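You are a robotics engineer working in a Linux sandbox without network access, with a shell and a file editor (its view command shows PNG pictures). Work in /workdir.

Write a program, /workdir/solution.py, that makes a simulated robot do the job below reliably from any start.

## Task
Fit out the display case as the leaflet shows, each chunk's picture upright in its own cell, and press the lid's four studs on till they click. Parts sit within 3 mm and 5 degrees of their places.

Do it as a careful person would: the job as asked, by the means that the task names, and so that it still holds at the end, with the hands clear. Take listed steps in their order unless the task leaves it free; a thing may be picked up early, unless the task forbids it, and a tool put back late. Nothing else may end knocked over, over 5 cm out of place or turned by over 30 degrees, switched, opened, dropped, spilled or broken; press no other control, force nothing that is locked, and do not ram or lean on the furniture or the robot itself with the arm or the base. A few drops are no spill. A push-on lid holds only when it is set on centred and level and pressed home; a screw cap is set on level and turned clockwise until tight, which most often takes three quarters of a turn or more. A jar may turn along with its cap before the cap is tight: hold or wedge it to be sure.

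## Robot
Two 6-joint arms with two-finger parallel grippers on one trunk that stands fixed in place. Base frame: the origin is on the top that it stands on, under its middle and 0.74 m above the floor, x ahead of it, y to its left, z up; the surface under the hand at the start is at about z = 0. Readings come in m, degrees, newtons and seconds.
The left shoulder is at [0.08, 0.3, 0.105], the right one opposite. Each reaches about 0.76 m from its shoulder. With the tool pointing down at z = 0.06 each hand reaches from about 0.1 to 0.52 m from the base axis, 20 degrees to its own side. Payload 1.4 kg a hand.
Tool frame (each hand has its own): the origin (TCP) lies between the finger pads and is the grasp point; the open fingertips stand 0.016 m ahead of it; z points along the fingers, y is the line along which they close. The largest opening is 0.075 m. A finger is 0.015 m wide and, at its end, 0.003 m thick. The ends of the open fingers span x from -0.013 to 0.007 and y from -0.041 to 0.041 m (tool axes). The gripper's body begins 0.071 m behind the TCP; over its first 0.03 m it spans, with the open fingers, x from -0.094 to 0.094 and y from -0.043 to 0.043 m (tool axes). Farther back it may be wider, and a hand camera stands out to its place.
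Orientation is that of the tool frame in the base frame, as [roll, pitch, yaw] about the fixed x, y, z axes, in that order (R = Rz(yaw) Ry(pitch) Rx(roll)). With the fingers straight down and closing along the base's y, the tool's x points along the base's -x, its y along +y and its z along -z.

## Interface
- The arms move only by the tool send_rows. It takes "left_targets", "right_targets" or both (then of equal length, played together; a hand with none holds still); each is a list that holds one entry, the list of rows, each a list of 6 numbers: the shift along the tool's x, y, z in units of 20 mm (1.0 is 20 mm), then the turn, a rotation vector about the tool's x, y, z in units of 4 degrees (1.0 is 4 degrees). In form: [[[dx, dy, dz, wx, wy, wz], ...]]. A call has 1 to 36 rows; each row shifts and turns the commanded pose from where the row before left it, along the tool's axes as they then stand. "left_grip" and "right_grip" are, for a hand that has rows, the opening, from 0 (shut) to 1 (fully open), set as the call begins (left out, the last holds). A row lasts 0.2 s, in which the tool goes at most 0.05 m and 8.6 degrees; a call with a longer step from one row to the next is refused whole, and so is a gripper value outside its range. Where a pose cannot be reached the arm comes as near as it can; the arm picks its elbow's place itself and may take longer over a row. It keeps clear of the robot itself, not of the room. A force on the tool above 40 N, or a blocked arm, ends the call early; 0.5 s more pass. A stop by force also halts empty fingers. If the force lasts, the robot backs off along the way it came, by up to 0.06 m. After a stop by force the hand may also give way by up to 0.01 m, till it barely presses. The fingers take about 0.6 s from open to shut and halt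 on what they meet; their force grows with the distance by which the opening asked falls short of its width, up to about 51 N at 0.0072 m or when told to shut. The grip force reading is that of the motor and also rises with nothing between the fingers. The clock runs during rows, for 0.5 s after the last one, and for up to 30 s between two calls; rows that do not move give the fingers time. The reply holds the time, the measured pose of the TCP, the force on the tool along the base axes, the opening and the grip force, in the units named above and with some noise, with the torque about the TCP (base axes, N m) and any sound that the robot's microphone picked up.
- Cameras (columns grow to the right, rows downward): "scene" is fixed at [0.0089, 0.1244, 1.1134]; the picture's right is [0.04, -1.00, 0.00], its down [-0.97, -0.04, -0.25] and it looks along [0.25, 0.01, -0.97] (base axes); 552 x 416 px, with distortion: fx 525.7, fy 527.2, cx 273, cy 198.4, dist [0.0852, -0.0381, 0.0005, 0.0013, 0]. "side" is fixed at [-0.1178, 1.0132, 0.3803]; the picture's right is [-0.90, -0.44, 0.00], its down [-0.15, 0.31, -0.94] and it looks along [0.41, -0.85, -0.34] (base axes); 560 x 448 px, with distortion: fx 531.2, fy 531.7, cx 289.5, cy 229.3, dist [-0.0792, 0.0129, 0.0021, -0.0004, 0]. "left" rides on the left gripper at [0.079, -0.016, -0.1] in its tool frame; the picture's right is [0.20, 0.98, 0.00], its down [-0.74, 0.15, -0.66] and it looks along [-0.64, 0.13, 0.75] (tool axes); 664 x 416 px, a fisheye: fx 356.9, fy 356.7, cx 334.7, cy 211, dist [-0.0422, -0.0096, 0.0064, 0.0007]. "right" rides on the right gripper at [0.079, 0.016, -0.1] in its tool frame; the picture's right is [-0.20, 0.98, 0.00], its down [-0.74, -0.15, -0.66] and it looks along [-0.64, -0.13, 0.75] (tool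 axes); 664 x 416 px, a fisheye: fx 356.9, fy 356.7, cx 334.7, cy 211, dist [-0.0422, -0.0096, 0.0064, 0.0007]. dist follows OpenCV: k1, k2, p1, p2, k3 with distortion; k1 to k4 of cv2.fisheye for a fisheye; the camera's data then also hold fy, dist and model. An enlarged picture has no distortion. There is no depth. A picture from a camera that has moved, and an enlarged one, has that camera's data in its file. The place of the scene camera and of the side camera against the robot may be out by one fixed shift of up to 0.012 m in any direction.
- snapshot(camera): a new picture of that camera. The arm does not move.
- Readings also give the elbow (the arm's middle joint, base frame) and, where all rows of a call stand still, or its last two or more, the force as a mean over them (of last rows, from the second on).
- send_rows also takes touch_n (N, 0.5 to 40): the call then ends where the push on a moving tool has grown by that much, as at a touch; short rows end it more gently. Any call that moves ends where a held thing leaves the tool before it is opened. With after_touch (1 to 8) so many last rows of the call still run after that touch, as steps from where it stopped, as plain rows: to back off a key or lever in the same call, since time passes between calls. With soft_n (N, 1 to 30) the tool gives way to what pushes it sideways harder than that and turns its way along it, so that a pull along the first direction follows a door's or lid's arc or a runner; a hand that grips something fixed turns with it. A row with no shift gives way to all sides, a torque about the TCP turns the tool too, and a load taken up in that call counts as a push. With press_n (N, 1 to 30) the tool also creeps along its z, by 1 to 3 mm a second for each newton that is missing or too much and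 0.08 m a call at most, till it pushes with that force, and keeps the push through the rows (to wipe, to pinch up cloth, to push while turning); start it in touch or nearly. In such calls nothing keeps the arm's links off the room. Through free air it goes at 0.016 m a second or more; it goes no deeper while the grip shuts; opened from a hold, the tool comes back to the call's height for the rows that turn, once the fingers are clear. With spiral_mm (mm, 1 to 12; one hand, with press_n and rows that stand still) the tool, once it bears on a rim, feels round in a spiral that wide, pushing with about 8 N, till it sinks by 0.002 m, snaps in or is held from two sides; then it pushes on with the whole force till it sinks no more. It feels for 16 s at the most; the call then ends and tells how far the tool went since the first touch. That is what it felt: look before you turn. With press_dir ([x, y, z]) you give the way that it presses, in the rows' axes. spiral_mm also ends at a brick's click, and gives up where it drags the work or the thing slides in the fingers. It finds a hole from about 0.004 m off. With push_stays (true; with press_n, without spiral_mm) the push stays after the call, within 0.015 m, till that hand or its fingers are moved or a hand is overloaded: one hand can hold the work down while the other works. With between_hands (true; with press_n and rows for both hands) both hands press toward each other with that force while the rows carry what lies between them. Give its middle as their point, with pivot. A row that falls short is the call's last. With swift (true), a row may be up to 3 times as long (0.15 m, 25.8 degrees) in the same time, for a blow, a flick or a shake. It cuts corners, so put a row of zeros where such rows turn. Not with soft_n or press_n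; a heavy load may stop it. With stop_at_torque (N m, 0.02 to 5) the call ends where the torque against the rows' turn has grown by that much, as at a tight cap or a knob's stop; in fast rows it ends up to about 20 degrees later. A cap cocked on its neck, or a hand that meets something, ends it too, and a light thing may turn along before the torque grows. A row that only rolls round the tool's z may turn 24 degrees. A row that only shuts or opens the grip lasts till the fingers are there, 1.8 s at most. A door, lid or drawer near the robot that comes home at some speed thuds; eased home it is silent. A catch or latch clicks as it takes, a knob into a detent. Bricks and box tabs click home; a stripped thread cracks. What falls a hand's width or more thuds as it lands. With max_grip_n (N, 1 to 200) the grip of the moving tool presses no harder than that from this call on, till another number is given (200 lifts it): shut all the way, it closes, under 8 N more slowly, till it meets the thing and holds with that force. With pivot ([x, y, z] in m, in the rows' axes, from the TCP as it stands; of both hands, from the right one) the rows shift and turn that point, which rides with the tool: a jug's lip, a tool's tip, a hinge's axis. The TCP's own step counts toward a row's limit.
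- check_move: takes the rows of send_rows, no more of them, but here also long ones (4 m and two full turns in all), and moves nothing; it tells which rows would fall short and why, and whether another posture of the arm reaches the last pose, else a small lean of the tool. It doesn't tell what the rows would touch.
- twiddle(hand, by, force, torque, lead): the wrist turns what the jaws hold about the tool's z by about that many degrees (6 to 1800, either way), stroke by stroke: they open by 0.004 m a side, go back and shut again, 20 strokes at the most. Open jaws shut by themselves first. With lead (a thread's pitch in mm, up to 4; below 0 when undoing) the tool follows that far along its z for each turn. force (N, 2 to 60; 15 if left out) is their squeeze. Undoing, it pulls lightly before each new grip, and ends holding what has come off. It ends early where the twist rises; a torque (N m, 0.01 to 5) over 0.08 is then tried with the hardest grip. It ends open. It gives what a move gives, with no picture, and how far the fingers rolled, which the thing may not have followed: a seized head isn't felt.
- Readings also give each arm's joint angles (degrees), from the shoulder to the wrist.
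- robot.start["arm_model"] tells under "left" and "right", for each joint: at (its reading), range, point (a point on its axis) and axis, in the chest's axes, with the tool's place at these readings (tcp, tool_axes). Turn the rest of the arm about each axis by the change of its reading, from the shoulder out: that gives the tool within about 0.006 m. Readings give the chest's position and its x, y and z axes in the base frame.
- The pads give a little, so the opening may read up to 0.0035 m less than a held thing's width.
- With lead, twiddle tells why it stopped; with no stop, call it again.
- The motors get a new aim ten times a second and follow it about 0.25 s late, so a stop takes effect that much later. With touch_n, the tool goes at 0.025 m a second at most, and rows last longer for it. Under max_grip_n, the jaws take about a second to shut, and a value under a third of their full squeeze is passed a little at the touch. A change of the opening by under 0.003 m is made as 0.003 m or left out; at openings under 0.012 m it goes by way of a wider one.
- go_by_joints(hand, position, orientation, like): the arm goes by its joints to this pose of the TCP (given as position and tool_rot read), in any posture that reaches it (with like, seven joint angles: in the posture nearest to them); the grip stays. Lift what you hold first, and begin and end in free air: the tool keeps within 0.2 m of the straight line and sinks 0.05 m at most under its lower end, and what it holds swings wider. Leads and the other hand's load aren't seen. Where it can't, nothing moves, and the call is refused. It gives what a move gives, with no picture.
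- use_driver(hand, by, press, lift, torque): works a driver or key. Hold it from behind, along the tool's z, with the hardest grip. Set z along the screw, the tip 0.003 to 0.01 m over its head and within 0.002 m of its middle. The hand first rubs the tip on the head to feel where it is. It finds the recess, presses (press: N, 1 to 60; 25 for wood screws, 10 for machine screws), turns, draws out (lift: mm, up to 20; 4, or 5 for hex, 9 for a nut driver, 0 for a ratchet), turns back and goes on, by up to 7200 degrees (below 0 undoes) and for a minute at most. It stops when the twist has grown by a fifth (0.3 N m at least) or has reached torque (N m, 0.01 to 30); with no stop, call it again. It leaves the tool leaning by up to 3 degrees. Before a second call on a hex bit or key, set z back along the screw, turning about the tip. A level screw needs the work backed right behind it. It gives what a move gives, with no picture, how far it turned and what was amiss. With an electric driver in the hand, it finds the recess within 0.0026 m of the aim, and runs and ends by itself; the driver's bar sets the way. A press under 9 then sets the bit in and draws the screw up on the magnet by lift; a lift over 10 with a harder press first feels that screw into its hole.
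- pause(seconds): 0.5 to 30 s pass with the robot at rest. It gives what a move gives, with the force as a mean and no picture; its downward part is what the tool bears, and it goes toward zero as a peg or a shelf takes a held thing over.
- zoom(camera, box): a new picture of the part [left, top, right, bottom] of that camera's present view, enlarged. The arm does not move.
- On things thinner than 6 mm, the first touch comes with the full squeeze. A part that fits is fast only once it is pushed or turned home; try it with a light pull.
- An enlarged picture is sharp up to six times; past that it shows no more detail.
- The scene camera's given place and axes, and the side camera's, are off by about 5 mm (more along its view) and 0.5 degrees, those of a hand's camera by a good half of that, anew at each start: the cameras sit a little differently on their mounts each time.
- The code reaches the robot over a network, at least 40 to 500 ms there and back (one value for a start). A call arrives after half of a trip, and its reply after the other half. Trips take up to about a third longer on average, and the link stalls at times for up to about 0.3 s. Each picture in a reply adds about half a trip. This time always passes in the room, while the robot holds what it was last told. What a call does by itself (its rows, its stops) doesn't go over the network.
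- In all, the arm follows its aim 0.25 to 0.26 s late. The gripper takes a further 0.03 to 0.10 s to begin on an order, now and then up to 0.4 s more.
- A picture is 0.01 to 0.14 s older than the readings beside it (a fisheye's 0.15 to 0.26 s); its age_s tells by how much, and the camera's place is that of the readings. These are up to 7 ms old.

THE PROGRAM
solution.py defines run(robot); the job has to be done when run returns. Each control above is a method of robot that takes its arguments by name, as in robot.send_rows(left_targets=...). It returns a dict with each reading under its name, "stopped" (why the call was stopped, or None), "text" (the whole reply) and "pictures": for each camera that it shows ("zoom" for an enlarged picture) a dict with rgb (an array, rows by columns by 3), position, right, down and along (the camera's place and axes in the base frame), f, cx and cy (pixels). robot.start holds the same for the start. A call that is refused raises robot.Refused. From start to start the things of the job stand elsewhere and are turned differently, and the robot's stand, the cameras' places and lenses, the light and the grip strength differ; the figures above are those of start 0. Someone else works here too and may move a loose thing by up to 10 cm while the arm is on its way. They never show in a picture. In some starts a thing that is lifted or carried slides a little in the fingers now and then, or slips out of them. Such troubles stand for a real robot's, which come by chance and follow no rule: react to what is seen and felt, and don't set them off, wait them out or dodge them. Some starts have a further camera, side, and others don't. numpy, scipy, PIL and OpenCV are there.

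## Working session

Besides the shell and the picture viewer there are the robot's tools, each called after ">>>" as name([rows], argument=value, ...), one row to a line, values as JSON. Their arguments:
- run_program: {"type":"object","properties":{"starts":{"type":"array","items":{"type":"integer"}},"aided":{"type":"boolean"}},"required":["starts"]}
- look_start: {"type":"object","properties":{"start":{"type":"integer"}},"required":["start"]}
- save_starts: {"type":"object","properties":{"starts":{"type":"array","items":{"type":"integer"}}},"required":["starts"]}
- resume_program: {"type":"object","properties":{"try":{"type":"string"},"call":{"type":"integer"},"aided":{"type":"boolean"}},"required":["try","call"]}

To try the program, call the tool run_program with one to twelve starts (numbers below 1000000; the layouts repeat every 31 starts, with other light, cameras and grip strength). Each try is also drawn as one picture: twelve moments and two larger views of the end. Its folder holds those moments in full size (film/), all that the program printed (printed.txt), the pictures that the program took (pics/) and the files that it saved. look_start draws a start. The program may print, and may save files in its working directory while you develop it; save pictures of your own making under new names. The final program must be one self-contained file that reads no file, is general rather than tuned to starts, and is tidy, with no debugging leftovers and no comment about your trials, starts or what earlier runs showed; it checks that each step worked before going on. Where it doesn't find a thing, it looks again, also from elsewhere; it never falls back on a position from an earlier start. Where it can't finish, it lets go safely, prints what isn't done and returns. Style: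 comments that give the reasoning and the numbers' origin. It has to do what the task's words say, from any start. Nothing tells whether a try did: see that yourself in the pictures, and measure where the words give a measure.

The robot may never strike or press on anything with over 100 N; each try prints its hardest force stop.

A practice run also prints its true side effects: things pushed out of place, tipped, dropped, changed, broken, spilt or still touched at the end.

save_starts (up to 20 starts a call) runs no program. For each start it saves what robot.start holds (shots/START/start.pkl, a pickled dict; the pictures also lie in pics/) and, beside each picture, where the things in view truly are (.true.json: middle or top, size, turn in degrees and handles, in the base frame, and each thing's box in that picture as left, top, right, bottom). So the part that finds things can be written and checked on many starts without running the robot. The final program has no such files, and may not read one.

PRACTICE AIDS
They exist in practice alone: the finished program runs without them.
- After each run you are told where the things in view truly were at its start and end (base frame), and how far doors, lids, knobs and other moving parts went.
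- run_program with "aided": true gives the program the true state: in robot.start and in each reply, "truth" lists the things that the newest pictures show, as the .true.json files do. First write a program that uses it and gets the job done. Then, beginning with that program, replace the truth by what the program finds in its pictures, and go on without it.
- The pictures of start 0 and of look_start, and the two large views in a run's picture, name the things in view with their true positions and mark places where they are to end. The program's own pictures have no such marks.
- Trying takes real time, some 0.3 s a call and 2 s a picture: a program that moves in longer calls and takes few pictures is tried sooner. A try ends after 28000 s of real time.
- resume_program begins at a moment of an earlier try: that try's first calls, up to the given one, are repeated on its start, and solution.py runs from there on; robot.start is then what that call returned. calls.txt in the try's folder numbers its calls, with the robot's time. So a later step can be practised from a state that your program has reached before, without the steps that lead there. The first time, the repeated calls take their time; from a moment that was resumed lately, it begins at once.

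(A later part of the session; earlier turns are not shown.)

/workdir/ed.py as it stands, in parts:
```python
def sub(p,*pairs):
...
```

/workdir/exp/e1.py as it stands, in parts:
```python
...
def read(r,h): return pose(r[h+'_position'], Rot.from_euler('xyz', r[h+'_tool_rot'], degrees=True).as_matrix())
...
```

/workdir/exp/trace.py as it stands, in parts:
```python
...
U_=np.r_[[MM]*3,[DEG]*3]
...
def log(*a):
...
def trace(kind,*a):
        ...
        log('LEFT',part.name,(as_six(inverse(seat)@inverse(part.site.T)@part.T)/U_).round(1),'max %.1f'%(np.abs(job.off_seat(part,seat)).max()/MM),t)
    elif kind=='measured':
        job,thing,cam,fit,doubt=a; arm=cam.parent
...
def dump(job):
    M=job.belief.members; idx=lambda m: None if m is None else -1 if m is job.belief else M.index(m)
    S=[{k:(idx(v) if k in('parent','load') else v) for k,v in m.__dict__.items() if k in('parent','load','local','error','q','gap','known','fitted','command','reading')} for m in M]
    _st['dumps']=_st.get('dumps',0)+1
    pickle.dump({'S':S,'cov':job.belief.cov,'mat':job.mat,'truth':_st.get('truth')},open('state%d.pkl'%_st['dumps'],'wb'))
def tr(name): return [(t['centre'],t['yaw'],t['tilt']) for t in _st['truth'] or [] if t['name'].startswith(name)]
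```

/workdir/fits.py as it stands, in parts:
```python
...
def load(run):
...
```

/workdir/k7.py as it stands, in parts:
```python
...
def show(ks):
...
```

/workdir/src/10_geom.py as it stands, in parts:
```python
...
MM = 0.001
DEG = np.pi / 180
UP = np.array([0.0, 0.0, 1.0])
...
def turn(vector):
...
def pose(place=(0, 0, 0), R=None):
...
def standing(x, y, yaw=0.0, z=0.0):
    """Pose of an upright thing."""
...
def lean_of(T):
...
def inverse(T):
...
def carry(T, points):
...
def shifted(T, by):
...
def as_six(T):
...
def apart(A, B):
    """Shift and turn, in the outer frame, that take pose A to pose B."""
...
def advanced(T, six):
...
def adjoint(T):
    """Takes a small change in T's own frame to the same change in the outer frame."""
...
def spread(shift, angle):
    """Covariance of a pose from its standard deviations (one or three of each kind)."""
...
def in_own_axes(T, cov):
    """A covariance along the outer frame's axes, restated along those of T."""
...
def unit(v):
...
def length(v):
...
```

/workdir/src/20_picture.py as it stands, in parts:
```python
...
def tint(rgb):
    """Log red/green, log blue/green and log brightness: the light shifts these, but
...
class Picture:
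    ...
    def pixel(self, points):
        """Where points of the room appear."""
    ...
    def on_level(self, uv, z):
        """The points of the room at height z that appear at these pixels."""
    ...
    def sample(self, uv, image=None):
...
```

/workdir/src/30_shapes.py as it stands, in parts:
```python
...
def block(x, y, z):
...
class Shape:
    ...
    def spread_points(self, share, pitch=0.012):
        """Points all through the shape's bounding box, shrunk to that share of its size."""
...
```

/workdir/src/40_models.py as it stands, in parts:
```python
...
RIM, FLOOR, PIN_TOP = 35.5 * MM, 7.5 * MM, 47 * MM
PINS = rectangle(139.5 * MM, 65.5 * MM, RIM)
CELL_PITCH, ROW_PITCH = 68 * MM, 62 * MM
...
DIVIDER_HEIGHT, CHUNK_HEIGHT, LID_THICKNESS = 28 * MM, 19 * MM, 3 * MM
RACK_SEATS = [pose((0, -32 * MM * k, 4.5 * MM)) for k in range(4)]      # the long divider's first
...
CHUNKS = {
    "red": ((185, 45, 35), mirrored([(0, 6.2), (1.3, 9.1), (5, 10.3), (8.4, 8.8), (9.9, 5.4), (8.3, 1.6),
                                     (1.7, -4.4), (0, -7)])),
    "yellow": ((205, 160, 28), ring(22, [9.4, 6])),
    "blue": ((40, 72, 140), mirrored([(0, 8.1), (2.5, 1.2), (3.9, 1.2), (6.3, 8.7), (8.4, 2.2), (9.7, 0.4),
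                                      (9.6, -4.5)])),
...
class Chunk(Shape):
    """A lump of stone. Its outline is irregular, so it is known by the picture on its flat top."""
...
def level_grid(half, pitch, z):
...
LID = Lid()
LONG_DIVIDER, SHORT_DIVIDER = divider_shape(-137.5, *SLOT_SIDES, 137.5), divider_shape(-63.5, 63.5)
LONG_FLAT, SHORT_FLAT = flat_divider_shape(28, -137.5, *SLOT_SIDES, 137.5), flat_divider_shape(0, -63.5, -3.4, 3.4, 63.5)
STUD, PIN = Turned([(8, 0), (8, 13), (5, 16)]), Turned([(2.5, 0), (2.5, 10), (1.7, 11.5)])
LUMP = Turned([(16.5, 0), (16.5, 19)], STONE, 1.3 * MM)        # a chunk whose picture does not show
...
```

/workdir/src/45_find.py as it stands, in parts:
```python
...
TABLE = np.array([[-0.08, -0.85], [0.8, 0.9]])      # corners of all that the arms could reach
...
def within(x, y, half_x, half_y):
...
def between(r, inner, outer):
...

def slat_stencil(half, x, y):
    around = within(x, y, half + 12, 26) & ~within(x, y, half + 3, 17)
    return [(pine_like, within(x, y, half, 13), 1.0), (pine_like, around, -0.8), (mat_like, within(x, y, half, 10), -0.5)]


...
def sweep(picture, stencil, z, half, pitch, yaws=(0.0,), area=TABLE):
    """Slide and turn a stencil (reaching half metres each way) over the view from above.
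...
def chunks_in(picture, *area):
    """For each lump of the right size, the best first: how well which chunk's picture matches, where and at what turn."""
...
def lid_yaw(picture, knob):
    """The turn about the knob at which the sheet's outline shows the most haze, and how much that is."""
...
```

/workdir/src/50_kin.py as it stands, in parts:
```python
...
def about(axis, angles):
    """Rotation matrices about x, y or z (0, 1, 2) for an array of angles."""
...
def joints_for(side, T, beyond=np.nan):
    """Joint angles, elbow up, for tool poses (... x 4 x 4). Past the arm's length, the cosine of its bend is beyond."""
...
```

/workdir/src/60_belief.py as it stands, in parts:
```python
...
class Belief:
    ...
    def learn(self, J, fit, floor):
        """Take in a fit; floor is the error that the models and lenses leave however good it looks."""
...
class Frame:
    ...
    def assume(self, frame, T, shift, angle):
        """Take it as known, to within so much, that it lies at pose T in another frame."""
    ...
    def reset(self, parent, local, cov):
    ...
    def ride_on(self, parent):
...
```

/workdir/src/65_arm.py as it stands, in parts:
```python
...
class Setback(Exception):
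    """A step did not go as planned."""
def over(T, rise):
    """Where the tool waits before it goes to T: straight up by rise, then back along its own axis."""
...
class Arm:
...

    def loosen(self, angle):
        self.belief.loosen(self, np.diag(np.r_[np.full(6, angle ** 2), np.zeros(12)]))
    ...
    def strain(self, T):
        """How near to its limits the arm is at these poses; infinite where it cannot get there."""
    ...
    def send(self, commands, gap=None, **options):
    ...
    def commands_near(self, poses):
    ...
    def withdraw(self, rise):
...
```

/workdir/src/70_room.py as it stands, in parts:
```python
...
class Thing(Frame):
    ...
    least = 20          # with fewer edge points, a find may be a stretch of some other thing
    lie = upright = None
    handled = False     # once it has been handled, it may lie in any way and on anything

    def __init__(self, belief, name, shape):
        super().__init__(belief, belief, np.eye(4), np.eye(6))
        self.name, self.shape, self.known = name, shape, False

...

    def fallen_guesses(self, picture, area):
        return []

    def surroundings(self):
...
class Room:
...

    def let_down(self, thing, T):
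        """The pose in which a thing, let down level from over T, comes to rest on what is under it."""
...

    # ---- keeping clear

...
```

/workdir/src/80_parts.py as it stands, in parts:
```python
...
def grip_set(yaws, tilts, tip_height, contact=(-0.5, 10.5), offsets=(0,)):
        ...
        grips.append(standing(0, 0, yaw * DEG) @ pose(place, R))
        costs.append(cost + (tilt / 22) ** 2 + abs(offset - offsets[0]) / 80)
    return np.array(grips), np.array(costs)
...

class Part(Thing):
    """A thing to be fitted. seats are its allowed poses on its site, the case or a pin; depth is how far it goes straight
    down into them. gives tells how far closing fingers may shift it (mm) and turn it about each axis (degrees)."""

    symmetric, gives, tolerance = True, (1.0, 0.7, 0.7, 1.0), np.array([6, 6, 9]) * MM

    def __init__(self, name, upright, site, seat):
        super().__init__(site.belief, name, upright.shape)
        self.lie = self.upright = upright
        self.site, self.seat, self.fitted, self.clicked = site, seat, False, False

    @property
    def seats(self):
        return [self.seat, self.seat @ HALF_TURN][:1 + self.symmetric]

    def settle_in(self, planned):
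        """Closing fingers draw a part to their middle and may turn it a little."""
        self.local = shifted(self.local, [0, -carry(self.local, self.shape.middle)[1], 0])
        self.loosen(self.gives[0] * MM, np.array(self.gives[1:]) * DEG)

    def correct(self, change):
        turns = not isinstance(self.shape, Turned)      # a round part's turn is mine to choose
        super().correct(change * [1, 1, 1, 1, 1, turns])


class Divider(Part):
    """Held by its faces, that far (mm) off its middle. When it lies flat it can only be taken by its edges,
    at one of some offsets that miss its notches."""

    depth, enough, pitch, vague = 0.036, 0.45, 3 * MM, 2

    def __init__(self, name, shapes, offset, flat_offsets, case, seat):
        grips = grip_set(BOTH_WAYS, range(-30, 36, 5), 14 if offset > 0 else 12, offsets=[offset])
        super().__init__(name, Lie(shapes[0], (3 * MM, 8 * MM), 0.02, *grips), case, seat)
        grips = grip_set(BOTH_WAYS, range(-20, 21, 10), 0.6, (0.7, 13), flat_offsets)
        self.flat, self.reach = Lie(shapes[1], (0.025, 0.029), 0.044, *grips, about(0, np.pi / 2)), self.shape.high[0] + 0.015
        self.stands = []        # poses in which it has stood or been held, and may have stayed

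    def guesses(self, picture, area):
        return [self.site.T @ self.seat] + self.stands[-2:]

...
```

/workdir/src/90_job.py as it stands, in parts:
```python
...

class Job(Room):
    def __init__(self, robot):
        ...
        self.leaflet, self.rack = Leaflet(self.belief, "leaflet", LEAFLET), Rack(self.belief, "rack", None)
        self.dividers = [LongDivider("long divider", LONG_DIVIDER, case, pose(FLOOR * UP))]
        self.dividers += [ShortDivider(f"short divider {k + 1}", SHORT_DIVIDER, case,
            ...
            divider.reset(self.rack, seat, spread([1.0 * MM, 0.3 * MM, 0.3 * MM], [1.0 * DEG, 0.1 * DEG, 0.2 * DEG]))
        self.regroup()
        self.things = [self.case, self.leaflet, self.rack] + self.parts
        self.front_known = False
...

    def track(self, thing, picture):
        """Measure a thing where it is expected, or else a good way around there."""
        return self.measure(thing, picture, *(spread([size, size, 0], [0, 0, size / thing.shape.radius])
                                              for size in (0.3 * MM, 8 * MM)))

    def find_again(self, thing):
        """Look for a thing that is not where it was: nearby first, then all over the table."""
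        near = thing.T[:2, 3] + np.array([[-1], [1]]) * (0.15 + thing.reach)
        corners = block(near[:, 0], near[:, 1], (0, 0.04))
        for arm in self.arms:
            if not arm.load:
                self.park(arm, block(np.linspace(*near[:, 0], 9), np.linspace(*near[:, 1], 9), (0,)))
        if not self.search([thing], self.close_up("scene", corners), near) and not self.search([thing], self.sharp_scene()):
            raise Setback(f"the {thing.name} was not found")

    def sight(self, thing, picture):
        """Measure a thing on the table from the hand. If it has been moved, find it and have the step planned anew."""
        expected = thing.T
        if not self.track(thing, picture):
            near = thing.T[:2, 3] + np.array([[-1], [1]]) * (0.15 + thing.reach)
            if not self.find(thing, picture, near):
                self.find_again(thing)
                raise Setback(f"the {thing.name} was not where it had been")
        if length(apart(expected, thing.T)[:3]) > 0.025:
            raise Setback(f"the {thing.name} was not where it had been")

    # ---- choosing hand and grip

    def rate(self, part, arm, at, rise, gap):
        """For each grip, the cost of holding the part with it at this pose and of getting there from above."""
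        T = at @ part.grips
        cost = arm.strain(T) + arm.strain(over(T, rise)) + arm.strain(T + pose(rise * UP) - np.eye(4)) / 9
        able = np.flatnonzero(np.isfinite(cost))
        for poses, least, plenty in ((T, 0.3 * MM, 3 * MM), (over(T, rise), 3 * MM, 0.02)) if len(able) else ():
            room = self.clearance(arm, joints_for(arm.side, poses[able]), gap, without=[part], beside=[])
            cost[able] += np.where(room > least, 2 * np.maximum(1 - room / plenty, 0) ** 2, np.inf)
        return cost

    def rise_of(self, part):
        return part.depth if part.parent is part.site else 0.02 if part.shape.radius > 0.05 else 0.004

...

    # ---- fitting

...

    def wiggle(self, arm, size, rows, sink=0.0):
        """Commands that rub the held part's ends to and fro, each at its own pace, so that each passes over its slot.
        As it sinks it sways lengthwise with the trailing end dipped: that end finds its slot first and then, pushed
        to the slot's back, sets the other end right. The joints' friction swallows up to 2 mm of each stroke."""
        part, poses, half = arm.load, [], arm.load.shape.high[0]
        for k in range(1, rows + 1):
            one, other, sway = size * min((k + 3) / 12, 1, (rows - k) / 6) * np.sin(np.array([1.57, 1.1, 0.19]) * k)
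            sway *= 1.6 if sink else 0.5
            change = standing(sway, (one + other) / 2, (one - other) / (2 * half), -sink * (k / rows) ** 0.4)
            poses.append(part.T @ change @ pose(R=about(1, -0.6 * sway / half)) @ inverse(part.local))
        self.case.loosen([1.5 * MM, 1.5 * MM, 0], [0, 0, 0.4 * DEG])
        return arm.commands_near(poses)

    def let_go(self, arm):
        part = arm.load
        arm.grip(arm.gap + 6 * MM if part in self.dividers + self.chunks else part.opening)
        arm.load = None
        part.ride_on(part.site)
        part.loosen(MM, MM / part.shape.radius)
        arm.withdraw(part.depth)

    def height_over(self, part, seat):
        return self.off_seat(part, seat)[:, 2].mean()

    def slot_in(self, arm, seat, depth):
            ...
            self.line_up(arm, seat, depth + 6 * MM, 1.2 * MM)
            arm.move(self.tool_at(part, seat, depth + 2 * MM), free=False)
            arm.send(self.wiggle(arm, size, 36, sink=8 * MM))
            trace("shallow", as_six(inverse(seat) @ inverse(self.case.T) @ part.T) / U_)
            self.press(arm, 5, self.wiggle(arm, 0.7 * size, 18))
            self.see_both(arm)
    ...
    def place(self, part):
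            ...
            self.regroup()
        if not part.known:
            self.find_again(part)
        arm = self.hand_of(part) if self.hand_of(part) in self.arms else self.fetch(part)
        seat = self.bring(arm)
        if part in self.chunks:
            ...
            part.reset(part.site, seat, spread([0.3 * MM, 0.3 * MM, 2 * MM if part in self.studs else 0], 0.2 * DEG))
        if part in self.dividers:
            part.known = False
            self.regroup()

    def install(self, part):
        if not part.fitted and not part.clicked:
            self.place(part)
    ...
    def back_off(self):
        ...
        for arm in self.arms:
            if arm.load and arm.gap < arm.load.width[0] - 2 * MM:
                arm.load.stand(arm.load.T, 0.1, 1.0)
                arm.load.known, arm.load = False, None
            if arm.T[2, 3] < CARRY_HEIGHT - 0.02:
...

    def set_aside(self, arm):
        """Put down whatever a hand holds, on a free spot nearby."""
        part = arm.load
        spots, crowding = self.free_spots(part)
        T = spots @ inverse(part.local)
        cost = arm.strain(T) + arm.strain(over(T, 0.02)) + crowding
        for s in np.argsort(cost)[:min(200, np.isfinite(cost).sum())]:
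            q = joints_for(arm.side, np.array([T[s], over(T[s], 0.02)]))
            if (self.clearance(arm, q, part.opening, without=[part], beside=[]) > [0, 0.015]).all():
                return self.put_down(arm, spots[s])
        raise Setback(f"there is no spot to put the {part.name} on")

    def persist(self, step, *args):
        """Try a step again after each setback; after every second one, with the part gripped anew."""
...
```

```bash
cd /workdir && cat > /tmp/e.py <<'EOF'
from ed import sub
import re
s=open('src/80_parts.py').read()
s=s[:s.index('class Part(Thing):')]+'''class Part(Thing):
    """A thing to be fitted. seats are its allowed poses on its site, the case or a pin; depth is how far it goes straight
    down into them. gives tells how far closing fingers may shift it (mm) and turn it about each axis (degrees)."""

    symmetric, gives, tolerance = True, (1.0, 0.7, 0.7, 1.0), np.array([6, 6, 9]) * MM

    def __init__(self, name, site, seat):
        super().__init__(site.belief, name, self.upright.shape)
        self.site, self.seat, self.lie, self.fitted, self.clicked = site, seat, self.upright, False, False

    @property
    def seats(self):
        return [self.seat, self.seat @ HALF_TURN][:1 + self.symmetric]

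    def homes(self):
        return [self.site.T @ self.seat] * self.handled

    def settle_in(self, planned):
        """Closing fingers draw a part to their middle and may turn it a little."""
        self.local = shifted(self.local, [0, -carry(self.local, self.shape.middle)[1], 0])
        self.loosen(self.gives[0] * MM, np.array(self.gives[1:]) * DEG)

    def correct(self, change):
        turns = not isinstance(self.shape, Turned)      # a round part's turn is mine to choose
        super().correct(change * [1, 1, 1, 1, 1, turns])


def divider_lies(shape, tip_height, offset, flat_shape, flat_offsets):
    """A divider is held by its faces. When it lies flat it can only be taken by its edges, beside its notches."""
    by_faces = grip_set(BOTH_WAYS, range(-30, 36, 5), tip_height, offsets=[offset])
    by_edges = grip_set(BOTH_WAYS, range(-20, 21, 10), 0.6, (0.7, 13), np.outer(flat_offsets, [1, -1]).ravel())
    return Lie(shape, (3 * MM, 8 * MM), 0.02, *by_faces), Lie(flat_shape, (0.025, 0.031), 0.044, *by_edges, about(0, np.pi / 2))


class Divider(Part):
    depth, enough, pitch, vague, yaws = 0.036, 0.45, 3 * MM, 2, np.arange(0, 180, 3) * DEG

    def __init__(self, name, case, seat, rack, groove):
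        super().__init__(name, case, seat)
        self.rack, self.groove, self.reach = rack, groove, self.shape.high[0] + 0.015
        self.reset(rack, groove, spread([1.0 * MM, 0.3 * MM, 0.3 * MM], [1.0 * DEG, 0.1 * DEG, 0.2 * DEG]))

    def homes(self):
        return super().homes() + [self.rack.T @ self.groove]

    def slats(self, picture, area, half_width, level):
        stencil = functools.partial(slat_stencil, self.shape.high[0] / MM, half_width)
        return sweep(picture, stencil, level, self.reach, self.pitch, self.yaws, area)

    def guesses(self, picture, area):
        return self.slats(picture, area, 4, DIVIDER_HEIGHT)

    def fallen_spots(self, picture, area):
        return self.slats(picture, area, 13, 6 * MM)

    def lies_at(self, spot):
        return [(spot @ way @ self.flat.T, self.flat, 2 * DEG) for way in (np.eye(4), HALF_TURN)]

    def settle_in(self, planned):
        super().settle_in(planned)
        if self.lie is self.upright:        # its faces lie on the pads
            self.assume(self.parent, planned, [0.1, 0.3 * MM, 0.1], [0.5 * DEG, 1.0, 0.3 * DEG])
        else:
            self.loosen(0, [4 * DEG, DEG, DEG])


class LongDivider(Divider):
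    # Held between the middle notch and the next.
    upright, flat = divider_lies(LONG_DIVIDER, 12, -18, LONG_FLAT, (22, 48, 92, 120))


class ShortDivider(Divider):
    # Held off its middle, so that the fingers end up beside the long divider.
    upright, flat = divider_lies(SHORT_DIVIDER, 14, 27, SHORT_FLAT, (30, 15, 52))


class RoundPart(Part):
    def fallen_spots(self, picture, area):
        return Thing.guesses(self, picture, area)

    def lies_at(self, spot):
        return [(spot, self.upright, 1.0), (spot @ self.on_head.T, self.on_head, 1.0)] + [
            (spot @ standing(0, 0, yaw * DEG) @ self.on_side.T, self.on_side, 15 * DEG) for yaw in range(0, 360, 45)]


class ChunkPart(RoundPart):
    stencil, level, reach, pitch, enough, symmetric = staticmethod(chunk_stencil), 0.01, 0.027, 3 * MM, 0.45, False
    depth, gives, tolerance = 0.036, (1.5, 1.5, 1.5, 7.0), np.array([1.9, 1.9, 5]) * MM
    on_side, on_head = (tipped(LUMP, angle, (0.025, 0.039), 0.054) for angle in (90, 180))
    favour = 1.0        # if its picture shows, that settles it

    def __init__(self, colour, case, seat):
        # Its flattest sides are those above and below the picture.
        grips = grip_set(BOTH_WAYS + [(90, 0.5), (270, 0.5)], range(-30, 51, 5), 4, (-2.5, 8))
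        self.upright = Lie(Chunk(colour), (0.025, 0.039), 0.052, *grips)
        super().__init__(f"{colour} chunk", case, seat)

    def guesses(self, picture, area):
        return [standing(*picture.on_level(uv, CHUNK_HEIGHT)[:2], yaw)
                for _, colour, uv, yaw in chunks_in(picture, *area.ravel()) if colour == self.upright.shape.colour]

    def fallen_spots(self, picture, area):
        """Among other things it is no lump on the mat, but its picture may show."""
        near = inverse(picture.T) @ standing(*self.T[:2, 3])
        T, _ = self.upright.shape.search(picture, near, 0.13, np.arange(0, 360, 12) * DEG)
        return [picture.T @ T] + super().fallen_spots(picture, area)

    def confirm(self, picture):
        """On its side, its outline is the same either way round; the end that faces the camera is painted or not."""
        if self.lie is self.on_side:
            near_end = CHUNK_HEIGHT * ((inverse(self.T) @ picture.T)[2, 3] > CHUNK_HEIGHT / 2)
            tints = tint(picture.sample(picture.pixel(carry(self.T, level_grid(8, MM, near_end)))))
            if (length(tints.std((0, 1))) > 0.18) != (near_end > 0):
                self.rest_at(self.T @ pose(CHUNK_HEIGHT * UP, about(0, np.pi)), 3 * MM, 5 * DEG)


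class LidPart(Part):
    stencil, level, reach, pitch, enough, depth = staticmethod(brass_stencil), 0.0135, 0.024, 2 * MM, 0.4, 0.03
    upright = Lie(LID, (0.017, 0.024), 0.04, *grip_set([(yaw, 0) for yaw in range(0, 360, 30)], range(-10, 41, 5), 7))

    def guesses(self, picture, area):
        for knob in super().guesses(picture, area):
            yaw, haze = lid_yaw(picture, knob[:3, 3])
            if haze > 0.2:
                yield knob @ standing(0, 0, yaw)

    fallen_spots = guesses

    def lies_at(self, spot):
        return [(spot, self.upright, 3 * DEG)]


class Stud(RoundPart):
    stencil, level, reach, pitch, enough, depth = staticmethod(brass_stencil), 0.008, 0.024, 2 * MM, 0.45, 0.02
    upright = Lie(STUD, (0.012, 0.018), 0.032, *grip_set([(yaw, 0) for yaw in range(0, 360, 15)], range(-30, 56, 5), 4))
    on_side, on_head = (tipped(STUD, angle, (0.012, 0.018), 0.032) for angle in (90, 180))

    @property
    def seats(self):
        return [self.seat @ standing(0, 0, yaw * DEG) for yaw in range(0, 360, 15)]


'''
s=s.replace("abs(offset - offsets[0]) / 80","abs(abs(offset) - abs(offsets[0])) / 50")
open('src/80_parts.py','w').write(s)
sub('45','''def slat_stencil(half, x, y):
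    around = within(x, y, half + 12, 26) & ~within(x, y, half + 3, 17)
    return [(pine_like, within(x, y, half, 13), 1.0), (pine_like, around, -0.8), (mat_like, within(x, y, half, 10), -0.5)]
''','''def slat_stencil(half_x, half_y, x, y):
    slat, around = within(x, y, half_x, half_y), within(x, y, half_x + 12, half_y + 13) & ~within(x, y, half_x + 3, half_y + 4)
    return [(pine_like, slat, 1.0), (pine_like, around, -0.8), (mat_like, slat, -0.5)]
''')
s=open('src/70_room.py').read()
a=s.index('    def let_down(self'); b=s.index('    # ---- keeping clear')
s=s[:a]+'''    def let_down(self, thing, shape, T):
        """The pose in which a thing of this shape, let down level from over T, comes to rest on what is under it."""
        middle, level = carry(T, shape.middle) * [1, 1, 0], np.arange(0, 0.06, 0.5 * MM)
        foot = (shape.spread_points(0.85) - shape.middle) @ T[:3, :3].T * [1, 1, 0]
        columns, heights = middle + foot[:, None] + level[:, None] * UP, np.zeros(len(foot))
        for other, place in self.solids([thing])[len(FIXTURES):]:
            heights = np.maximum(heights, (level * (other.clearance(place, columns) <= 0)).max(1))
        steepest = 0.6 if shape.radius > 0.05 else 0
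        *slope, height = linprog([0, 0, 1], -(foot + UP), -heights, bounds=[(-steepest, steepest)] * 2 + [(0, 1)]).x
        return pose(middle + height * UP, turn(np.arctan([slope[1], -slope[0], 0]))) @ shifted(T, -middle)

    def rests(self, thing, shape, T, eye):
        """A thing that seems to lie on the mat at T may also lie nearer to the eye, on top of something."""
        sight, rests = eye - carry(T, shape.middle), [T]
        for height in 0, RIM:
            for _ in range(2):
                rest = self.let_down(thing, shape, shifted(T, sight * [1, 1, 0] * height / sight[2]))
                height = (carry(rest, shape.middle) - carry(T, shape.middle))[2]
            if all(np.abs(rest - earlier).max() > 0.006 for earlier in rests):
                rests.append(rest)
        core, others = shape.spread_points(0.6), self.solids([thing])[len(FIXTURES):]
        return [rest for rest in rests if all(other.clearance(place, carry(rest, core)).min() > -MM for other, place in others)]

    def on_mat(self, T):
        return ((T[:2, 3] > self.mat[0]) & (T[:2, 3] < self.mat[1] + 0.03)).all()

    def guesses(self, thing, picture, area):
        """Poses at which a picture may show a thing, each with the way it would lie and how vague its turn is."""

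        def best(count, spots, others):         # leaving out what is just a detail of one of the others
            behind = ((T, picture.on_level(picture.pixel([T[:3, 3] + thing.level * UP]), 5 * MM)) for T in spots)
            return itertools.islice((T for T, point in behind if self.on_mat(T) and not self.hidden(picture.camera, point, others)[0]), count)

        narrow, small = np.ptp(thing.shape.corners[:, 1]) < 0.05, thing.shape.radius < 0.05
        others = self.solids([thing], self.arms * picture.shows_arms)
        for T in [*thing.homes(), *best(6, thing.guesses(picture, area), others if narrow else [])]:
            yield T, thing.upright, 3 * DEG
        if thing.handled:
            parts = self.solids([other for other in self.things if other is thing or not other.lie], self.arms)
            for spot in best(3, thing.fallen_spots(picture, area), parts if small else []):
                for T, lie, vague in thing.lies_at(spot):
                    yield from ((rest, lie, vague) for rest in self.rests(thing, lie.shape, T, picture.T[:3, 3]))

    def choose(self, thing, picture, guesses):
        """Believe a thing to lie as in that of these guesses which fits the picture best; False if none fits."""
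        camera, tried = self.cameras[picture.camera], []
        before = thing.parent, thing.local, thing.lie, thing.shape, self.belief.cov.copy()
        for guess, lie, vague in guesses:
            thing.rest_at(guess, 0.1, 1.0, lie)
            G, J = self.belief.between(camera, thing)
            ray = unit(inverse(G)[:3, 3])       # the guess tells the direction in which it lies, and its turn
            told = np.pad(np.eye(3) - np.outer(ray, ray), (0, 3)) / (thing.vague * thing.pitch) ** 2
            told[3:, 3:] = np.outer(guess[2, :3], guess[2, :3]) / vague ** 2
            fit = self.fit(thing, picture, np.linalg.inv(np.linalg.inv(J @ self.belief.cov @ J.T) + told))
            if fit.share >= thing.enough and fit.count >= thing.least and self.on_mat(camera.T @ fit.T):
                tried.append((fit.share + thing.favour * (lie is thing.upright), len(tried), guess, lie, J, fit))
            else:
                tried.append((0, len(tried)))
            if len(tried) % 2 == 0 and max(tried)[0] > thing.enough + thing.favour + 0.15 and not thing.handled:
                break
        if not tried or not max(tried)[0]:
            thing.parent, thing.local, thing.lie, thing.shape, self.belief.cov = before
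            return False
        _, _, guess, lie, J, fit = max(tried)
        thing.rest_at(guess, 0.1, 1.0, lie)
        self.belief.learn(J, fit, self.doubt(thing, fit, picture))
        thing.known, picture.T = True, camera.T
        thing.confirm(picture)
        trace("found", self, thing)
        return True

    def find(self, thing, picture, area=TABLE):
        """Search a picture for a thing that lies somewhere on the table."""
        picture.T = self.cameras[picture.camera].T
        return self.choose(thing, picture, list(self.guesses(thing, picture, area)))

'''+s[b:]
open('src/70_room.py','w').write(s)
sub('70','''    def fallen_guesses(self, picture, area):
        return []
''','''    def homes(self):
        """Poses in or on other things where it may have stayed."""
        return []

    def confirm(self, picture):
        """Settle what its outline leaves open."""
''','''    lie = upright = None
''','''    lie = upright = None
    favour = 0.05       # the lead in that share that it is given for being upright
''')

s=open('src/90_job.py').read()
a=s.index('        self.dividers = [LongDivider'); b=s.index('        self.regroup()\n        self.things')
s=s[:a]+'''        self.dividers = [LongDivider("long divider", case, pose(FLOOR * UP), self.rack, RACK_SEATS[0])]
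        self.dividers += [ShortDivider(f"short divider {k}", case, standing(x * CELL_PITCH, 0, np.pi / 2, FLOOR),
                                       self.rack, RACK_SEATS[k]) for k, x in enumerate((0, -1, 1), 1)]
        self.chunks = [ChunkPart(colour, case, standing((k % 4 - 1.5) * CELL_PITCH, (0.5 - k // 4) * ROW_PITCH, 0, FLOOR))
                       for k, colour in enumerate(CHUNKS)]
        self.lid, self.studs = LidPart("lid", case, pose(RIM * UP)), []
        for k, place in enumerate(PINS, 1):
            pin = Pin(self.belief, "pin", PIN)
            pin.reset(case, pose(place), spread(0.2 * MM, 0.1 * DEG))
            self.studs.append(Stud(f"stud {k}", pin, pose(LID_THICKNESS * UP)))
        self.parts = self.dividers + self.chunks + [self.lid] + self.studs      # in the leaflet's order
'''+s[b:]
a=s.index('    def track(self'); b=s.index('    # ---- fitting')
s=s[:a]+'''    def track(self, thing, picture):
        """Measure a thing where it is expected, or else a good way around there."""
        slacks = (spread([size, size, 0], [0, 0, size / thing.shape.radius]) for size in (0.3 * MM, 8 * MM))
        return self.measure(thing, picture, *(in_own_axes(thing.T, slack) for slack in slacks))

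    def find_again(self, thing):
        """Look for a thing that is not where it was: nearby first, then all over the table."""
        near = thing.surroundings()
        corners = block(near[:, 0], near[:, 1], (0, 0.04))
        for arm in self.arms:
            if not arm.load:
                self.park(arm, block(np.linspace(*near[:, 0], 9), np.linspace(*near[:, 1], 9), (0,)))
        if not self.search([thing], self.close_up("scene", corners), near) and not self.search([thing], self.sharp_scene()):
            thing.handled = thing in self.parts         # something may have knocked it over
            raise Setback(f"the {thing.name} was not found")

    def sight(self, thing, picture):
        """Measure a thing on the table from the hand. If it has been moved, find it and have the step planned anew."""
        expected = thing.T
        if not self.track(thing, picture) and not self.find(thing, picture, thing.surroundings()):
            self.find_again(thing)
            raise Setback(f"the {thing.name} was not where it had been")
        self.expect(thing, expected)

    def expect(self, thing, T):
        if length(apart(T, thing.T)[:3]) > 0.025 or lean_of(inverse(T) @ thing.T) > 25 * DEG:
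            raise Setback(f"the {thing.name} was not where it had been")

    # ---- choosing hand and grip

    def rate(self, part, arm, T, rise, gap):
        """For each of these tool poses, the cost of holding the part there and of getting there from above."""
        cost = arm.strain(T) + arm.strain(over(T, rise)) + arm.strain(T + pose(rise * UP) - np.eye(4)) / 9
        able = np.flatnonzero(np.isfinite(cost))
        for poses, least, plenty in ((T, 0.3 * MM, 3 * MM), (over(T, rise), 3 * MM, 0.02)) if len(able) else ():
            room = self.clearance(arm, joints_for(arm.side, poses[able]), gap, without=[part], beside=[])
            cost[able] += np.where(room > least, 2 * np.maximum(1 - room / plenty, 0) ** 2, np.inf)
        return cost

    def rise_of(self, part):
        return part.depth if part.handled else 0.02 if part.shape.radius > 0.05 else 0.004

    def seat_costs(self, part):
        """For each hand and each grip on the upright part, the cost of bringing it to its seat."""
        lie, costs = part.upright, []
        for arm in self.arms:
            seats = [part.seat] if part in self.studs else part.seats
            each = np.array([self.rate(part, arm, part.site.T @ seat @ lie.grips, part.depth, lie.width[1] + MM) for seat in seats])
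            if part in self.studs:      # round, so any grip at the same tilt serves for all
                each = np.tile(each.reshape(len(part.seats), -1), len(part.seats))
            costs.append(each.min(0) + 0.5 * lie.costs)
        return np.array(costs)

    def plan(self, part):
        """The hand, grip and opening to take a part with and, if it cannot go straight from there to its seat,
        the pose on the table to bring it to first: from there it is taken anew, by either hand."""
        lie, seating = part.lie, self.seat_costs(part)
        for opening in lie.opening, lie.width[1] + MM:
            taking = np.array([self.rate(part, arm, part.T @ lie.grips, self.rise_of(part), opening) + lie.costs for arm in self.arms])
            if np.isfinite(taking.min()):
                break
        passed_on = np.minimum(seating.min(1, keepdims=True)[::-1], 2 * DETOUR) if part in self.dividers else np.inf
        direct, rest = taking + (seating if lie is part.upright else passed_on), None
        k, g = np.unravel_index(direct.argmin(), direct.shape)
        relay = direct.min() > DETOUR and self.relay(part, lie.releases, taking, seating, direct.min() - DETOUR)
        if relay:
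            k, g, spot = relay
            rest = spot @ lie.releases[g] @ inverse(lie.grips[g])
        elif np.isinf(direct.min()):
            raise Setback(f"no hand can bring the {part.name} to its seat")
        trace("plan", part.name, "at", part.T[:3, 3], "taking %.2f direct %.2f" % (taking[k, g], direct.min()), self.arms[k].side, "tilt %.0f" % (180 - lean_of(part.T @ lie.grips[g]) / DEG), None if rest is None else rest[:2, 3])
        return self.arms[k], lie.grips[g], opening, rest

    def relay(self, part, releases, taking, seating, bound=np.inf):
        """The cheapest hand, grip and spot on the mat by which a part can reach its seat in two goes, if any is under the bound."""
        if np.isinf(taking.min() + seating.min()):
            return None
        spots, crowding = self.free_spots(part)
        goes, best = [(releases, taking), (part.upright.grips, seating + part.upright.costs)], None
        rough = crowding.copy()
        for grips, costs in goes:
            useful = costs < costs.min() + 1.0
            rough += np.hstack([arm.strain(spots[:, None] @ grips[some]) + cost[some]
                                for arm, some, cost in zip(self.arms, useful, costs)]).min(1)
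        for count, s in enumerate(np.argsort(rough)[:150]):
            if rough[s] >= bound or (count > 8 and bound < rough[s] + 0.5):
                break
            first, second = (costs + [self.rate(part, arm, spots[s] @ grips, 0.02, part.lie.opening) for arm in self.arms]
                             for grips, costs in goes)
            if first.min() + second.min() + crowding[s] < bound:
                bound, best = first.min() + second.min() + crowding[s], (*np.unravel_index(first.argmin(), first.shape), spots[s])
        return best

    def free_spots(self, part):
        """Poses on the mat where a part could be put down, and a cost for being near other things or far off."""
        turns = range(0, 360, 30) if part not in self.studs else range(0, 360, 45)
        spots = np.array([standing(x, y, yaw * DEG) for x in np.arange(0.15, 0.5, 0.035)
                          for y in np.arange(-0.49, 0.6, 0.035) for yaw in turns])
        way = np.linalg.norm(spots[:, None, :2, 3] - [part.T[:2, 3], self.case.T[:2, 3]], axis=2)
        foot = np.unique((carry(part.lie.T, part.shape.spread_points(1, 0.035)) * [1, 1, 0]).round(6), axis=0) + 2 * MM * UP
        points = foot @ spots[:, :3, :3].transpose(0, 2, 1) + spots[:, None, :3, 3]
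        room = np.minimum(points[..., :2] - self.mat[0], self.mat[1] - points[..., :2]).min((1, 2))
        for shape, T in self.solids([part]):
            near = (room > 0.02) & (np.linalg.norm(spots[:, :3, 3] - carry(T, shape.middle), axis=1) < shape.radius + part.shape.radius + 0.05)
            room[near] = np.minimum(room[near], shape.clearance(T, points[near]).min(1))
        free = room > 0.02
        return spots[free], (np.maximum(1 - room / 0.05, 0) + 0.5 * way.sum(1))[free]

    # ---- taking, handing over and putting down

    def take(self, arm, part, grip, opening):
        rise = self.rise_of(part)
        self.travel(arm, joints_for(arm.side, over(part.T @ grip, rise)), opening)
        self.sight_part(arm, part)
        if part.in_doubt:       # from afar, the ways in which a part may lie look much alike
            T, picture = part.T, self.close_up(arm.side, carry(part.T, part.shape.spread_points(1.8)))
            self.choose(part, picture, [(T, part.lie, 3 * DEG)] + part.lies_at(T @ inverse(part.lie.T)))
            part.in_doubt = False
            self.expect(part, T)
        # A second look with the fingertips just above the part leaves only a short way to go blind.
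        T = part.T @ grip
        clear = carry(part.lie.T, part.shape.corners)[:, 2].max() + 8 * MM - ((part.lie.T @ grip)[2, 3] - 0.016)
        near = shifted(T, min(rise, clear) * UP + max(clear - rise, 0) * T[:3, 2] / T[2, 2])
        arm.move(near)
        self.sight_part(arm, part)
        if part in self.studs:
            self.track(part, self.close_up(arm.side, carry(part.T, STUD.corners)))
        T = part.T @ grip
        arm.move(shifted(T, min(rise, clear) * UP), T, step=0.008)
        held = self.close_on(arm, part, part.lie, grip)
        arm.withdraw(rise)
        if not held:
            raise Setback(f"the fingers missed the {part.name}")

    def close_on(self, arm, part, lie, grip):
        """Shut the fingers on a part. If they do not meet it, they open again."""
        T, opening = part.T @ grip, arm.gap
        if length(apart(arm.T, T)[:3]) > 1.2 * MM:
            arm.move(T)
        trace("at grasp", apart(arm.T, T) / U_)
        arm.grip(0)
        part.handled = True
        if not lie.width[0] - 2 * MM < arm.gap < lie.width[1] + 2 * MM:
            arm.grip(opening)
            self.belief.loosen(part, in_own_axes(part.T, spread([5 * MM, 5 * MM, 0], [0, 0, 0.1])))
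            return False
        part.ride_on(arm)
        arm.load, part.lie, part.shape, part.fitted = part, lie, lie.shape, False
        part.settle_in(inverse(grip))
        return True

    def sight_part(self, arm, part):
        picture = self.picture(arm.side)
        if part.parent is not self.belief:
            self.sight(self.rack if part.parent is self.rack else self.case, picture)
        self.sight(part, picture)

    def see_load(self, arm, picture):
        """Measure how the part lies in the hand, where it may have slid. Where the fingers hide it, their gap must do."""
        part = arm.load
        if arm.has_lost_load():
            raise Setback(f"the {part.name} has slipped from the hand")
        own = adjoint(inverse(part.local))
        self.measure(part, picture, *(own @ spread(np.array([size, 0.1, size]) * MM, np.array([0.1, 1.2 * size, 0.1]) * DEG) @ own.T
                                      for size in (0.5, 4)))
        trace("in hand", part.name, as_six(part.local) / U_)

    def put_down(self, arm, rest):
        part = arm.load
        self.travel(arm, joints_for(arm.side, over(rest @ inverse(part.local), 0.02)))
        self.see_load(arm, self.picture(arm.side))
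        T = rest @ inverse(part.local)
        arm.move(shifted(T, 0.02 * UP), shifted(T, 3 * MM * UP), step=0.008, free=False)
        self.press(arm, 2)
        arm.grip(part.lie.opening)
        arm.load, off = None, apart(rest, part.T) * [1, 1, 0, 0, 0, 1]
        part.rest_at(advanced(rest, off), 2 * MM, 2 * MM / part.shape.radius)
        part.known = part.lie is part.upright
        arm.withdraw(0.02)

    def meeting(self, giver):
        """A pose in the air to hold a part out in, and the grip with which the other hand is to take it there."""
        part, taker, back = giver.load, self.other(giver), pose(-0.08 * UP)
        draws = np.random.default_rng(0).uniform([0.18, -0.15, 0.13, -np.pi, -0.9, -1.5], [0.48, 0.15, 0.3, np.pi, 0.9, 1.5], (20000, 6))
        poses = np.tile(np.eye(4), (len(draws), 1, 1))
        poses[:, :3, 3], poses[:, :3, :3] = draws[:, :3], about(2, draws[:, 3]) @ about(1, draws[:, 4]) @ about(0, draws[:, 5])

        def cost(arm, T):       # a camera that looks down sees the part against the mat
            return arm.strain(T) + arm.strain(T @ back) + 2 * (T @ arm.camera.local)[..., 2, 2]

        giving = cost(giver, poses @ inverse(part.local)) + 3 * draws[:, 2]
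        poses, giving, grips = poses[np.argsort(giving)[:2000]], np.sort(giving)[:2000], part.upright.grips
        seating = np.minimum(self.seat_costs(part)[self.arms.index(taker)], 2 * DETOUR) + part.upright.costs
        costs = giving[:, None] + cost(taker, poses[:, None] @ grips) + seating
        for index in np.argsort(costs, None)[:min(600, np.isfinite(costs).sum())]:
            T, grip = poses[index // len(grips)], grips[index % len(grips)]
            gives, takes = joints_for(giver.side, T @ inverse(part.local)), joints_for(taker.side, T @ grip @ [np.eye(4), back])
            if (self.clearance(taker, takes, part.upright.opening, without=[part], beside=giver.solids(gives)) > [0.012, 0.025]).all():
                if self.clearance(giver, gives[None], giver.gap, (part, part.local), beside=[])[0] > 0.025:
                    trace("meeting", costs.ravel()[index], as_six(T) / U_, gives / DEG, takes[0] / DEG)
                    return gives, takes[1], grip
        raise Setback(f"the hands cannot meet to pass the {part.name}")

    def hand_over(self, giver):
        """Pass a divider that is held by its edges to the other hand, which takes it by its faces."""
        part, taker = giver.load, self.other(giver)
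        gives, waits, grip = self.meeting(giver)
        self.travel(giver, gives)
        self.see_load(giver, self.picture(giver.side))
        self.travel(taker, waits, part.upright.opening + 0.02)
        try:
            for back in 0.06, 0.035, 0:
                if not self.measure(part, self.picture(taker.side), spread(0.5 * MM, 0.5 * DEG), spread(3 * MM, 3 * DEG)):
                    giver.shunned.append(gives)
                    raise Setback(f"the {taker.side} hand did not see the {part.name}")
                taker.move(part.T @ grip @ pose(-max(back, 0.03) * UP), part.T @ grip @ pose(-back * UP), step=0.008)
            if not self.close_on(taker, part, part.upright, grip):
                raise Setback(f"the fingers missed the {part.name}")
            giver.load = None
            giver.grip(part.flat.opening)
        finally:
            free = taker if giver.load else giver
            free.move(free.T @ pose(-0.07 * UP))
        return taker

    def fetch(self, part):
        """Get a part into a hand that can bring it to its seat."""
        for _ in range(16):
            arm = self.hand_of(part)
            if arm in self.arms and part.lie is part.upright:
                return arm
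            if arm in self.arms and part in self.dividers:
                return self.hand_over(arm)
            if arm in self.arms:
                self.set_aside(arm)
            if not part.known:
                self.find_again(part)
            arm, grip, opening, rest = self.plan(part)
            T = np.array([at @ grip for at in (part.T, rest) if at is not None])
            if self.may_go(arm, *T, *over(T, self.rise_of(part))):
                self.take(arm, part, grip, opening)
                if rest is not None:
                    self.put_down(arm, rest)
        raise Setback(f"no grip on the {part.name} served")

'''+s[b:]
a=s.index('    def wiggle(self'); b=s.index('    def let_go(self')
s=s[:a]+'''    def wiggle(self, arm, size, rows, sink=0.0):
        """Commands that rub the held part's ends to and fro, each at its own pace, so that each passes over
        its slot or pin. The joints' friction swallows up to 2 mm of each stroke."""
        part, poses = arm.load, []
        for k in range(1, rows + 1):
            one, other, lengthwise = size * min((k + 3) / 16, 1, (rows - k) / 4) * np.sin(np.array([1.57, 1.1, 0.45]) * k)
            change = standing(lengthwise, (one + other) / 2, (one - other) / (2 * part.shape.high[0]), -sink * (k / rows) ** 0.6)
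            poses.append(part.T @ change @ inverse(part.local))
        self.case.loosen([MM, MM, 0], [0, 0, 0.3 * DEG])
        return arm.commands_near(poses)

    def threading(self, arm, seat, size):
        """Commands that lead a divider into its slots, the end nearer to the hand first."""
        part, poses = arm.load, []
        end, span = -np.sign(inverse(part.local)[0, 3]), 2 * part.shape.high[0]
        for k in range(1, int(THREADING[-1, 0]) + 1):
            along, *heights = (np.interp(k, THREADING[:, 0], keys) * MM for keys in THREADING.T[1:4])
            swings = [np.interp(k, THREADING[:, 0], keys) * size * np.sin(1.25 * k) for keys in THREADING.T[4:]]
            T = standing(end * along, np.mean(swings), end * (swings[1] - swings[0]) / span, DIVIDER_HEIGHT + np.mean(heights))
            poses.append(self.tool_at(part, seat @ T @ pose(R=about(1, end * (heights[0] - heights[1]) / span))))
        self.case.loosen([MM, MM, 0], [0, 0, 0.3 * DEG])
        return arm.commands_near(poses)

'''+s[b:]
a=s.index('    def set_aside(self'); b=s.index('    def persist(self')
s=s[:a]+'''    def set_aside(self, arm):
        """Put down whatever a hand holds, if possible on a spot from which it can go on to its seat."""
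        part = arm.load
        taking = np.array([[0 if one is arm else np.inf] for one in self.arms])
        for _ in range(4):
            relay = self.relay(part, (part.lie.T @ inverse(part.local))[None], taking, np.minimum(self.seat_costs(part), 20))
            if not relay:
                break
            if self.may_go(arm, relay[2] @ part.lie.T @ inverse(part.local)):
                return self.put_down(arm, relay[2] @ part.lie.T)
        raise Setback(f"there is no spot to put the {part.name} on")

'''+s[b:]
open('src/90_job.py','w').write(s)
sub('90','''class Job(Room):''','''DETOUR = 2.5        # the cost of putting a part down and taking it anew; a hand tilted by 22 degrees costs 1

# How a divider is threaded in: one end is dipped and rubbed till it finds its slot; pushed to that slot's back, it sets
# the other end right. Key rows: number, shift lengthwise, each end's height over the rim (mm), how widely each is rubbed.
THREADING = np.array([(0, 0, 6, 6, 0, 0), (4, 2.5, 2, 12, 0, 0), (9, 2.5, -2, 9, 0.3, 0), (15, 2.5, -3, 8, 1, 0),
                      (24, 2.5, -4, 7, 1, 0), (28, 2, -7, 6, 0.3, 0), (35, -3, -7, 6, 0.3, 0), (38, -3.5, -7, 2, 0, 0),
                      (43, -4, -7, -2, 0, 0.3), (49, -4, -7, -3, 0, 1), (58, -4, -7, -4, 0, 1), (64, -1, -8, -8, 0, 0)])


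class Job(Room):''',
'else part.opening)\n        arm.load = None\n        part.ride_on','else part.lie.opening)\n        arm.load = None\n        part.ride_on',
'''            arm.move(self.tool_at(part, seat, depth + 2 * MM), free=False)
            arm.send(self.wiggle(arm, size, 36, sink=8 * MM))
''','''            if part in self.dividers:
                arm.send(self.threading(arm, seat, size + 1.5 * MM))
            else:
                arm.move(self.tool_at(part, seat, depth + 2 * MM), free=False)
                arm.send(self.wiggle(arm, size, 36, sink=8 * MM))
''','self.press(arm, 5, self.wiggle(arm, 0.7 * size, 18))','self.press(arm, 4, self.wiggle(arm, 1.5 * MM, 18))',
'''        if not part.known:
            self.find_again(part)
        arm = self.hand_of(part) if self.hand_of(part) in self.arms else self.fetch(part)
''','''        arm = self.fetch(part)
''','''            if arm.load and arm.gap < arm.load.width[0] - 2 * MM:
                arm.load.stand(arm.load.T, 0.1, 1.0)
''','''            if arm.has_lost_load():
                arm.load.rest_at(standing(*arm.load.T[:2, 3]), 0.1, 1.0, arm.load.upright)
''')
sub('65','''    def loosen(self, angle):''','''    def has_lost_load(self):
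        return self.load is not None and self.gap < self.load.lie.width[0] - 2 * MM

    def loosen(self, angle):''')
sub('70','''        thing.known, picture.T = True, camera.T
''','''        thing.known, thing.in_doubt, picture.T = True, thing.handled, camera.T
''','''self.name, self.shape, self.known = name, shape, False''','''self.name, self.shape, self.known, self.in_doubt = name, shape, False, False''')
sub('exp/trace.py',"""    elif kind=='measured':""","""    elif kind=='found':
        job,t=a
        if t.handled: log('FOUND',t.name,[k for k in ('upright','flat','on_side','on_head') if getattr(t,k,0) is t.lie],carry(t.T,t.shape.middle)/MM,'z',t.T[:3,2],'x',t.T[:3,0],'TRUE',sorted(tr(t.name[:3] if t not in job.studs else 'press'),key=lambda x:length(x[0]-t.T[:3,3]))[:1])
    elif kind=='measured':""",
"""'known','fitted','command','reading')} for m in M]""","""'known','fitted','command','reading','handled','shunned')} for m in M]
    for s,m in zip(S,M):
        if getattr(m,'lie',None): s['lie_name']=[k for k in ('upright','flat','on_side','on_head') if getattr(m,k,0) is m.lie][0]""")
sub('/workdir/st.py',"    job.belief.cov,","        if 'lie_name' in s: m.lie=getattr(m,s['lie_name']); m.shape=m.lie.shape\n    job.belief.cov,")
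EOF
PYTHONPATH=. python /tmp/e.py && export OMP_NUM_THREADS=1 && time python f3.py 0 1 2 3 2>&1 | cut -c1-250
```

```text
0 23s miss [] err [-4.  0.] +-2 cas 0.82 cas 0.01 lea 1.00 lea 0.05 rac 0.90 rac 0.77 red 0.91 yel 0.78 blu 0.91 pin 0.88 gre 0.86 bla 0.82 ora 0.79 pur 0.89 lid 0.94 lid 0.19 stu 0.91 stu 0.86 stu 0.86 stu 0.89 stu 0.86 stu 0.77 stu 0.77 stu 0.46
1 23s miss [] err [ -9. -19.] +-3 cas 0.79 cas 0.22 lea 1.00 lea 0.22 rac 0.96 rac 0.52 red 0.91 yel 0.72 blu 0.92 pin 0.84 gre 0.85 bla 0.78 ora 0.80 pur 0.87 lid 0.98 lid 0.09 stu 1.00 stu 1.00 stu 1.00 stu 0.91 stu 0.91 stu 0.71 stu 0.70 stu 0.33
2 20s miss ['stud 2', 'stud 3', 'stud 4'] err [ 0. 17.] +-1 cas 0.89 cas 0.30 lea 1.00 lea 0.50 rac 0.90 rac 0.67 red 0.89 yel 0.66 blu 0.90 blu 0.01 pin 0.84 gre 0.81 bla 0.82 ora 0.79 pur 0.88 lid 0.83 lid 0.19 stu 0.44 stu 0.83 stu 0.44 stu 0.32 s
3 20s miss [] err [-16.  -5.] +-1 cas 0.75 cas 0.09 lea 0.81 lea 0.57 lea 0.81 lea 0.18 rac 0.64 rac 0.85 red 0.90 yel 0.61 blu 0.90 pin 0.84 gre 0.85 bla 0.80 ora 0.75 pur 0.87 lid 0.86 lid 0.02 stu 0.85 stu 0.76 stu 0.76 stu 0.52 stu 0.52 stu 0.50 
real	0m44.396s
user	1m25.433s
sys	0m0.749s
```

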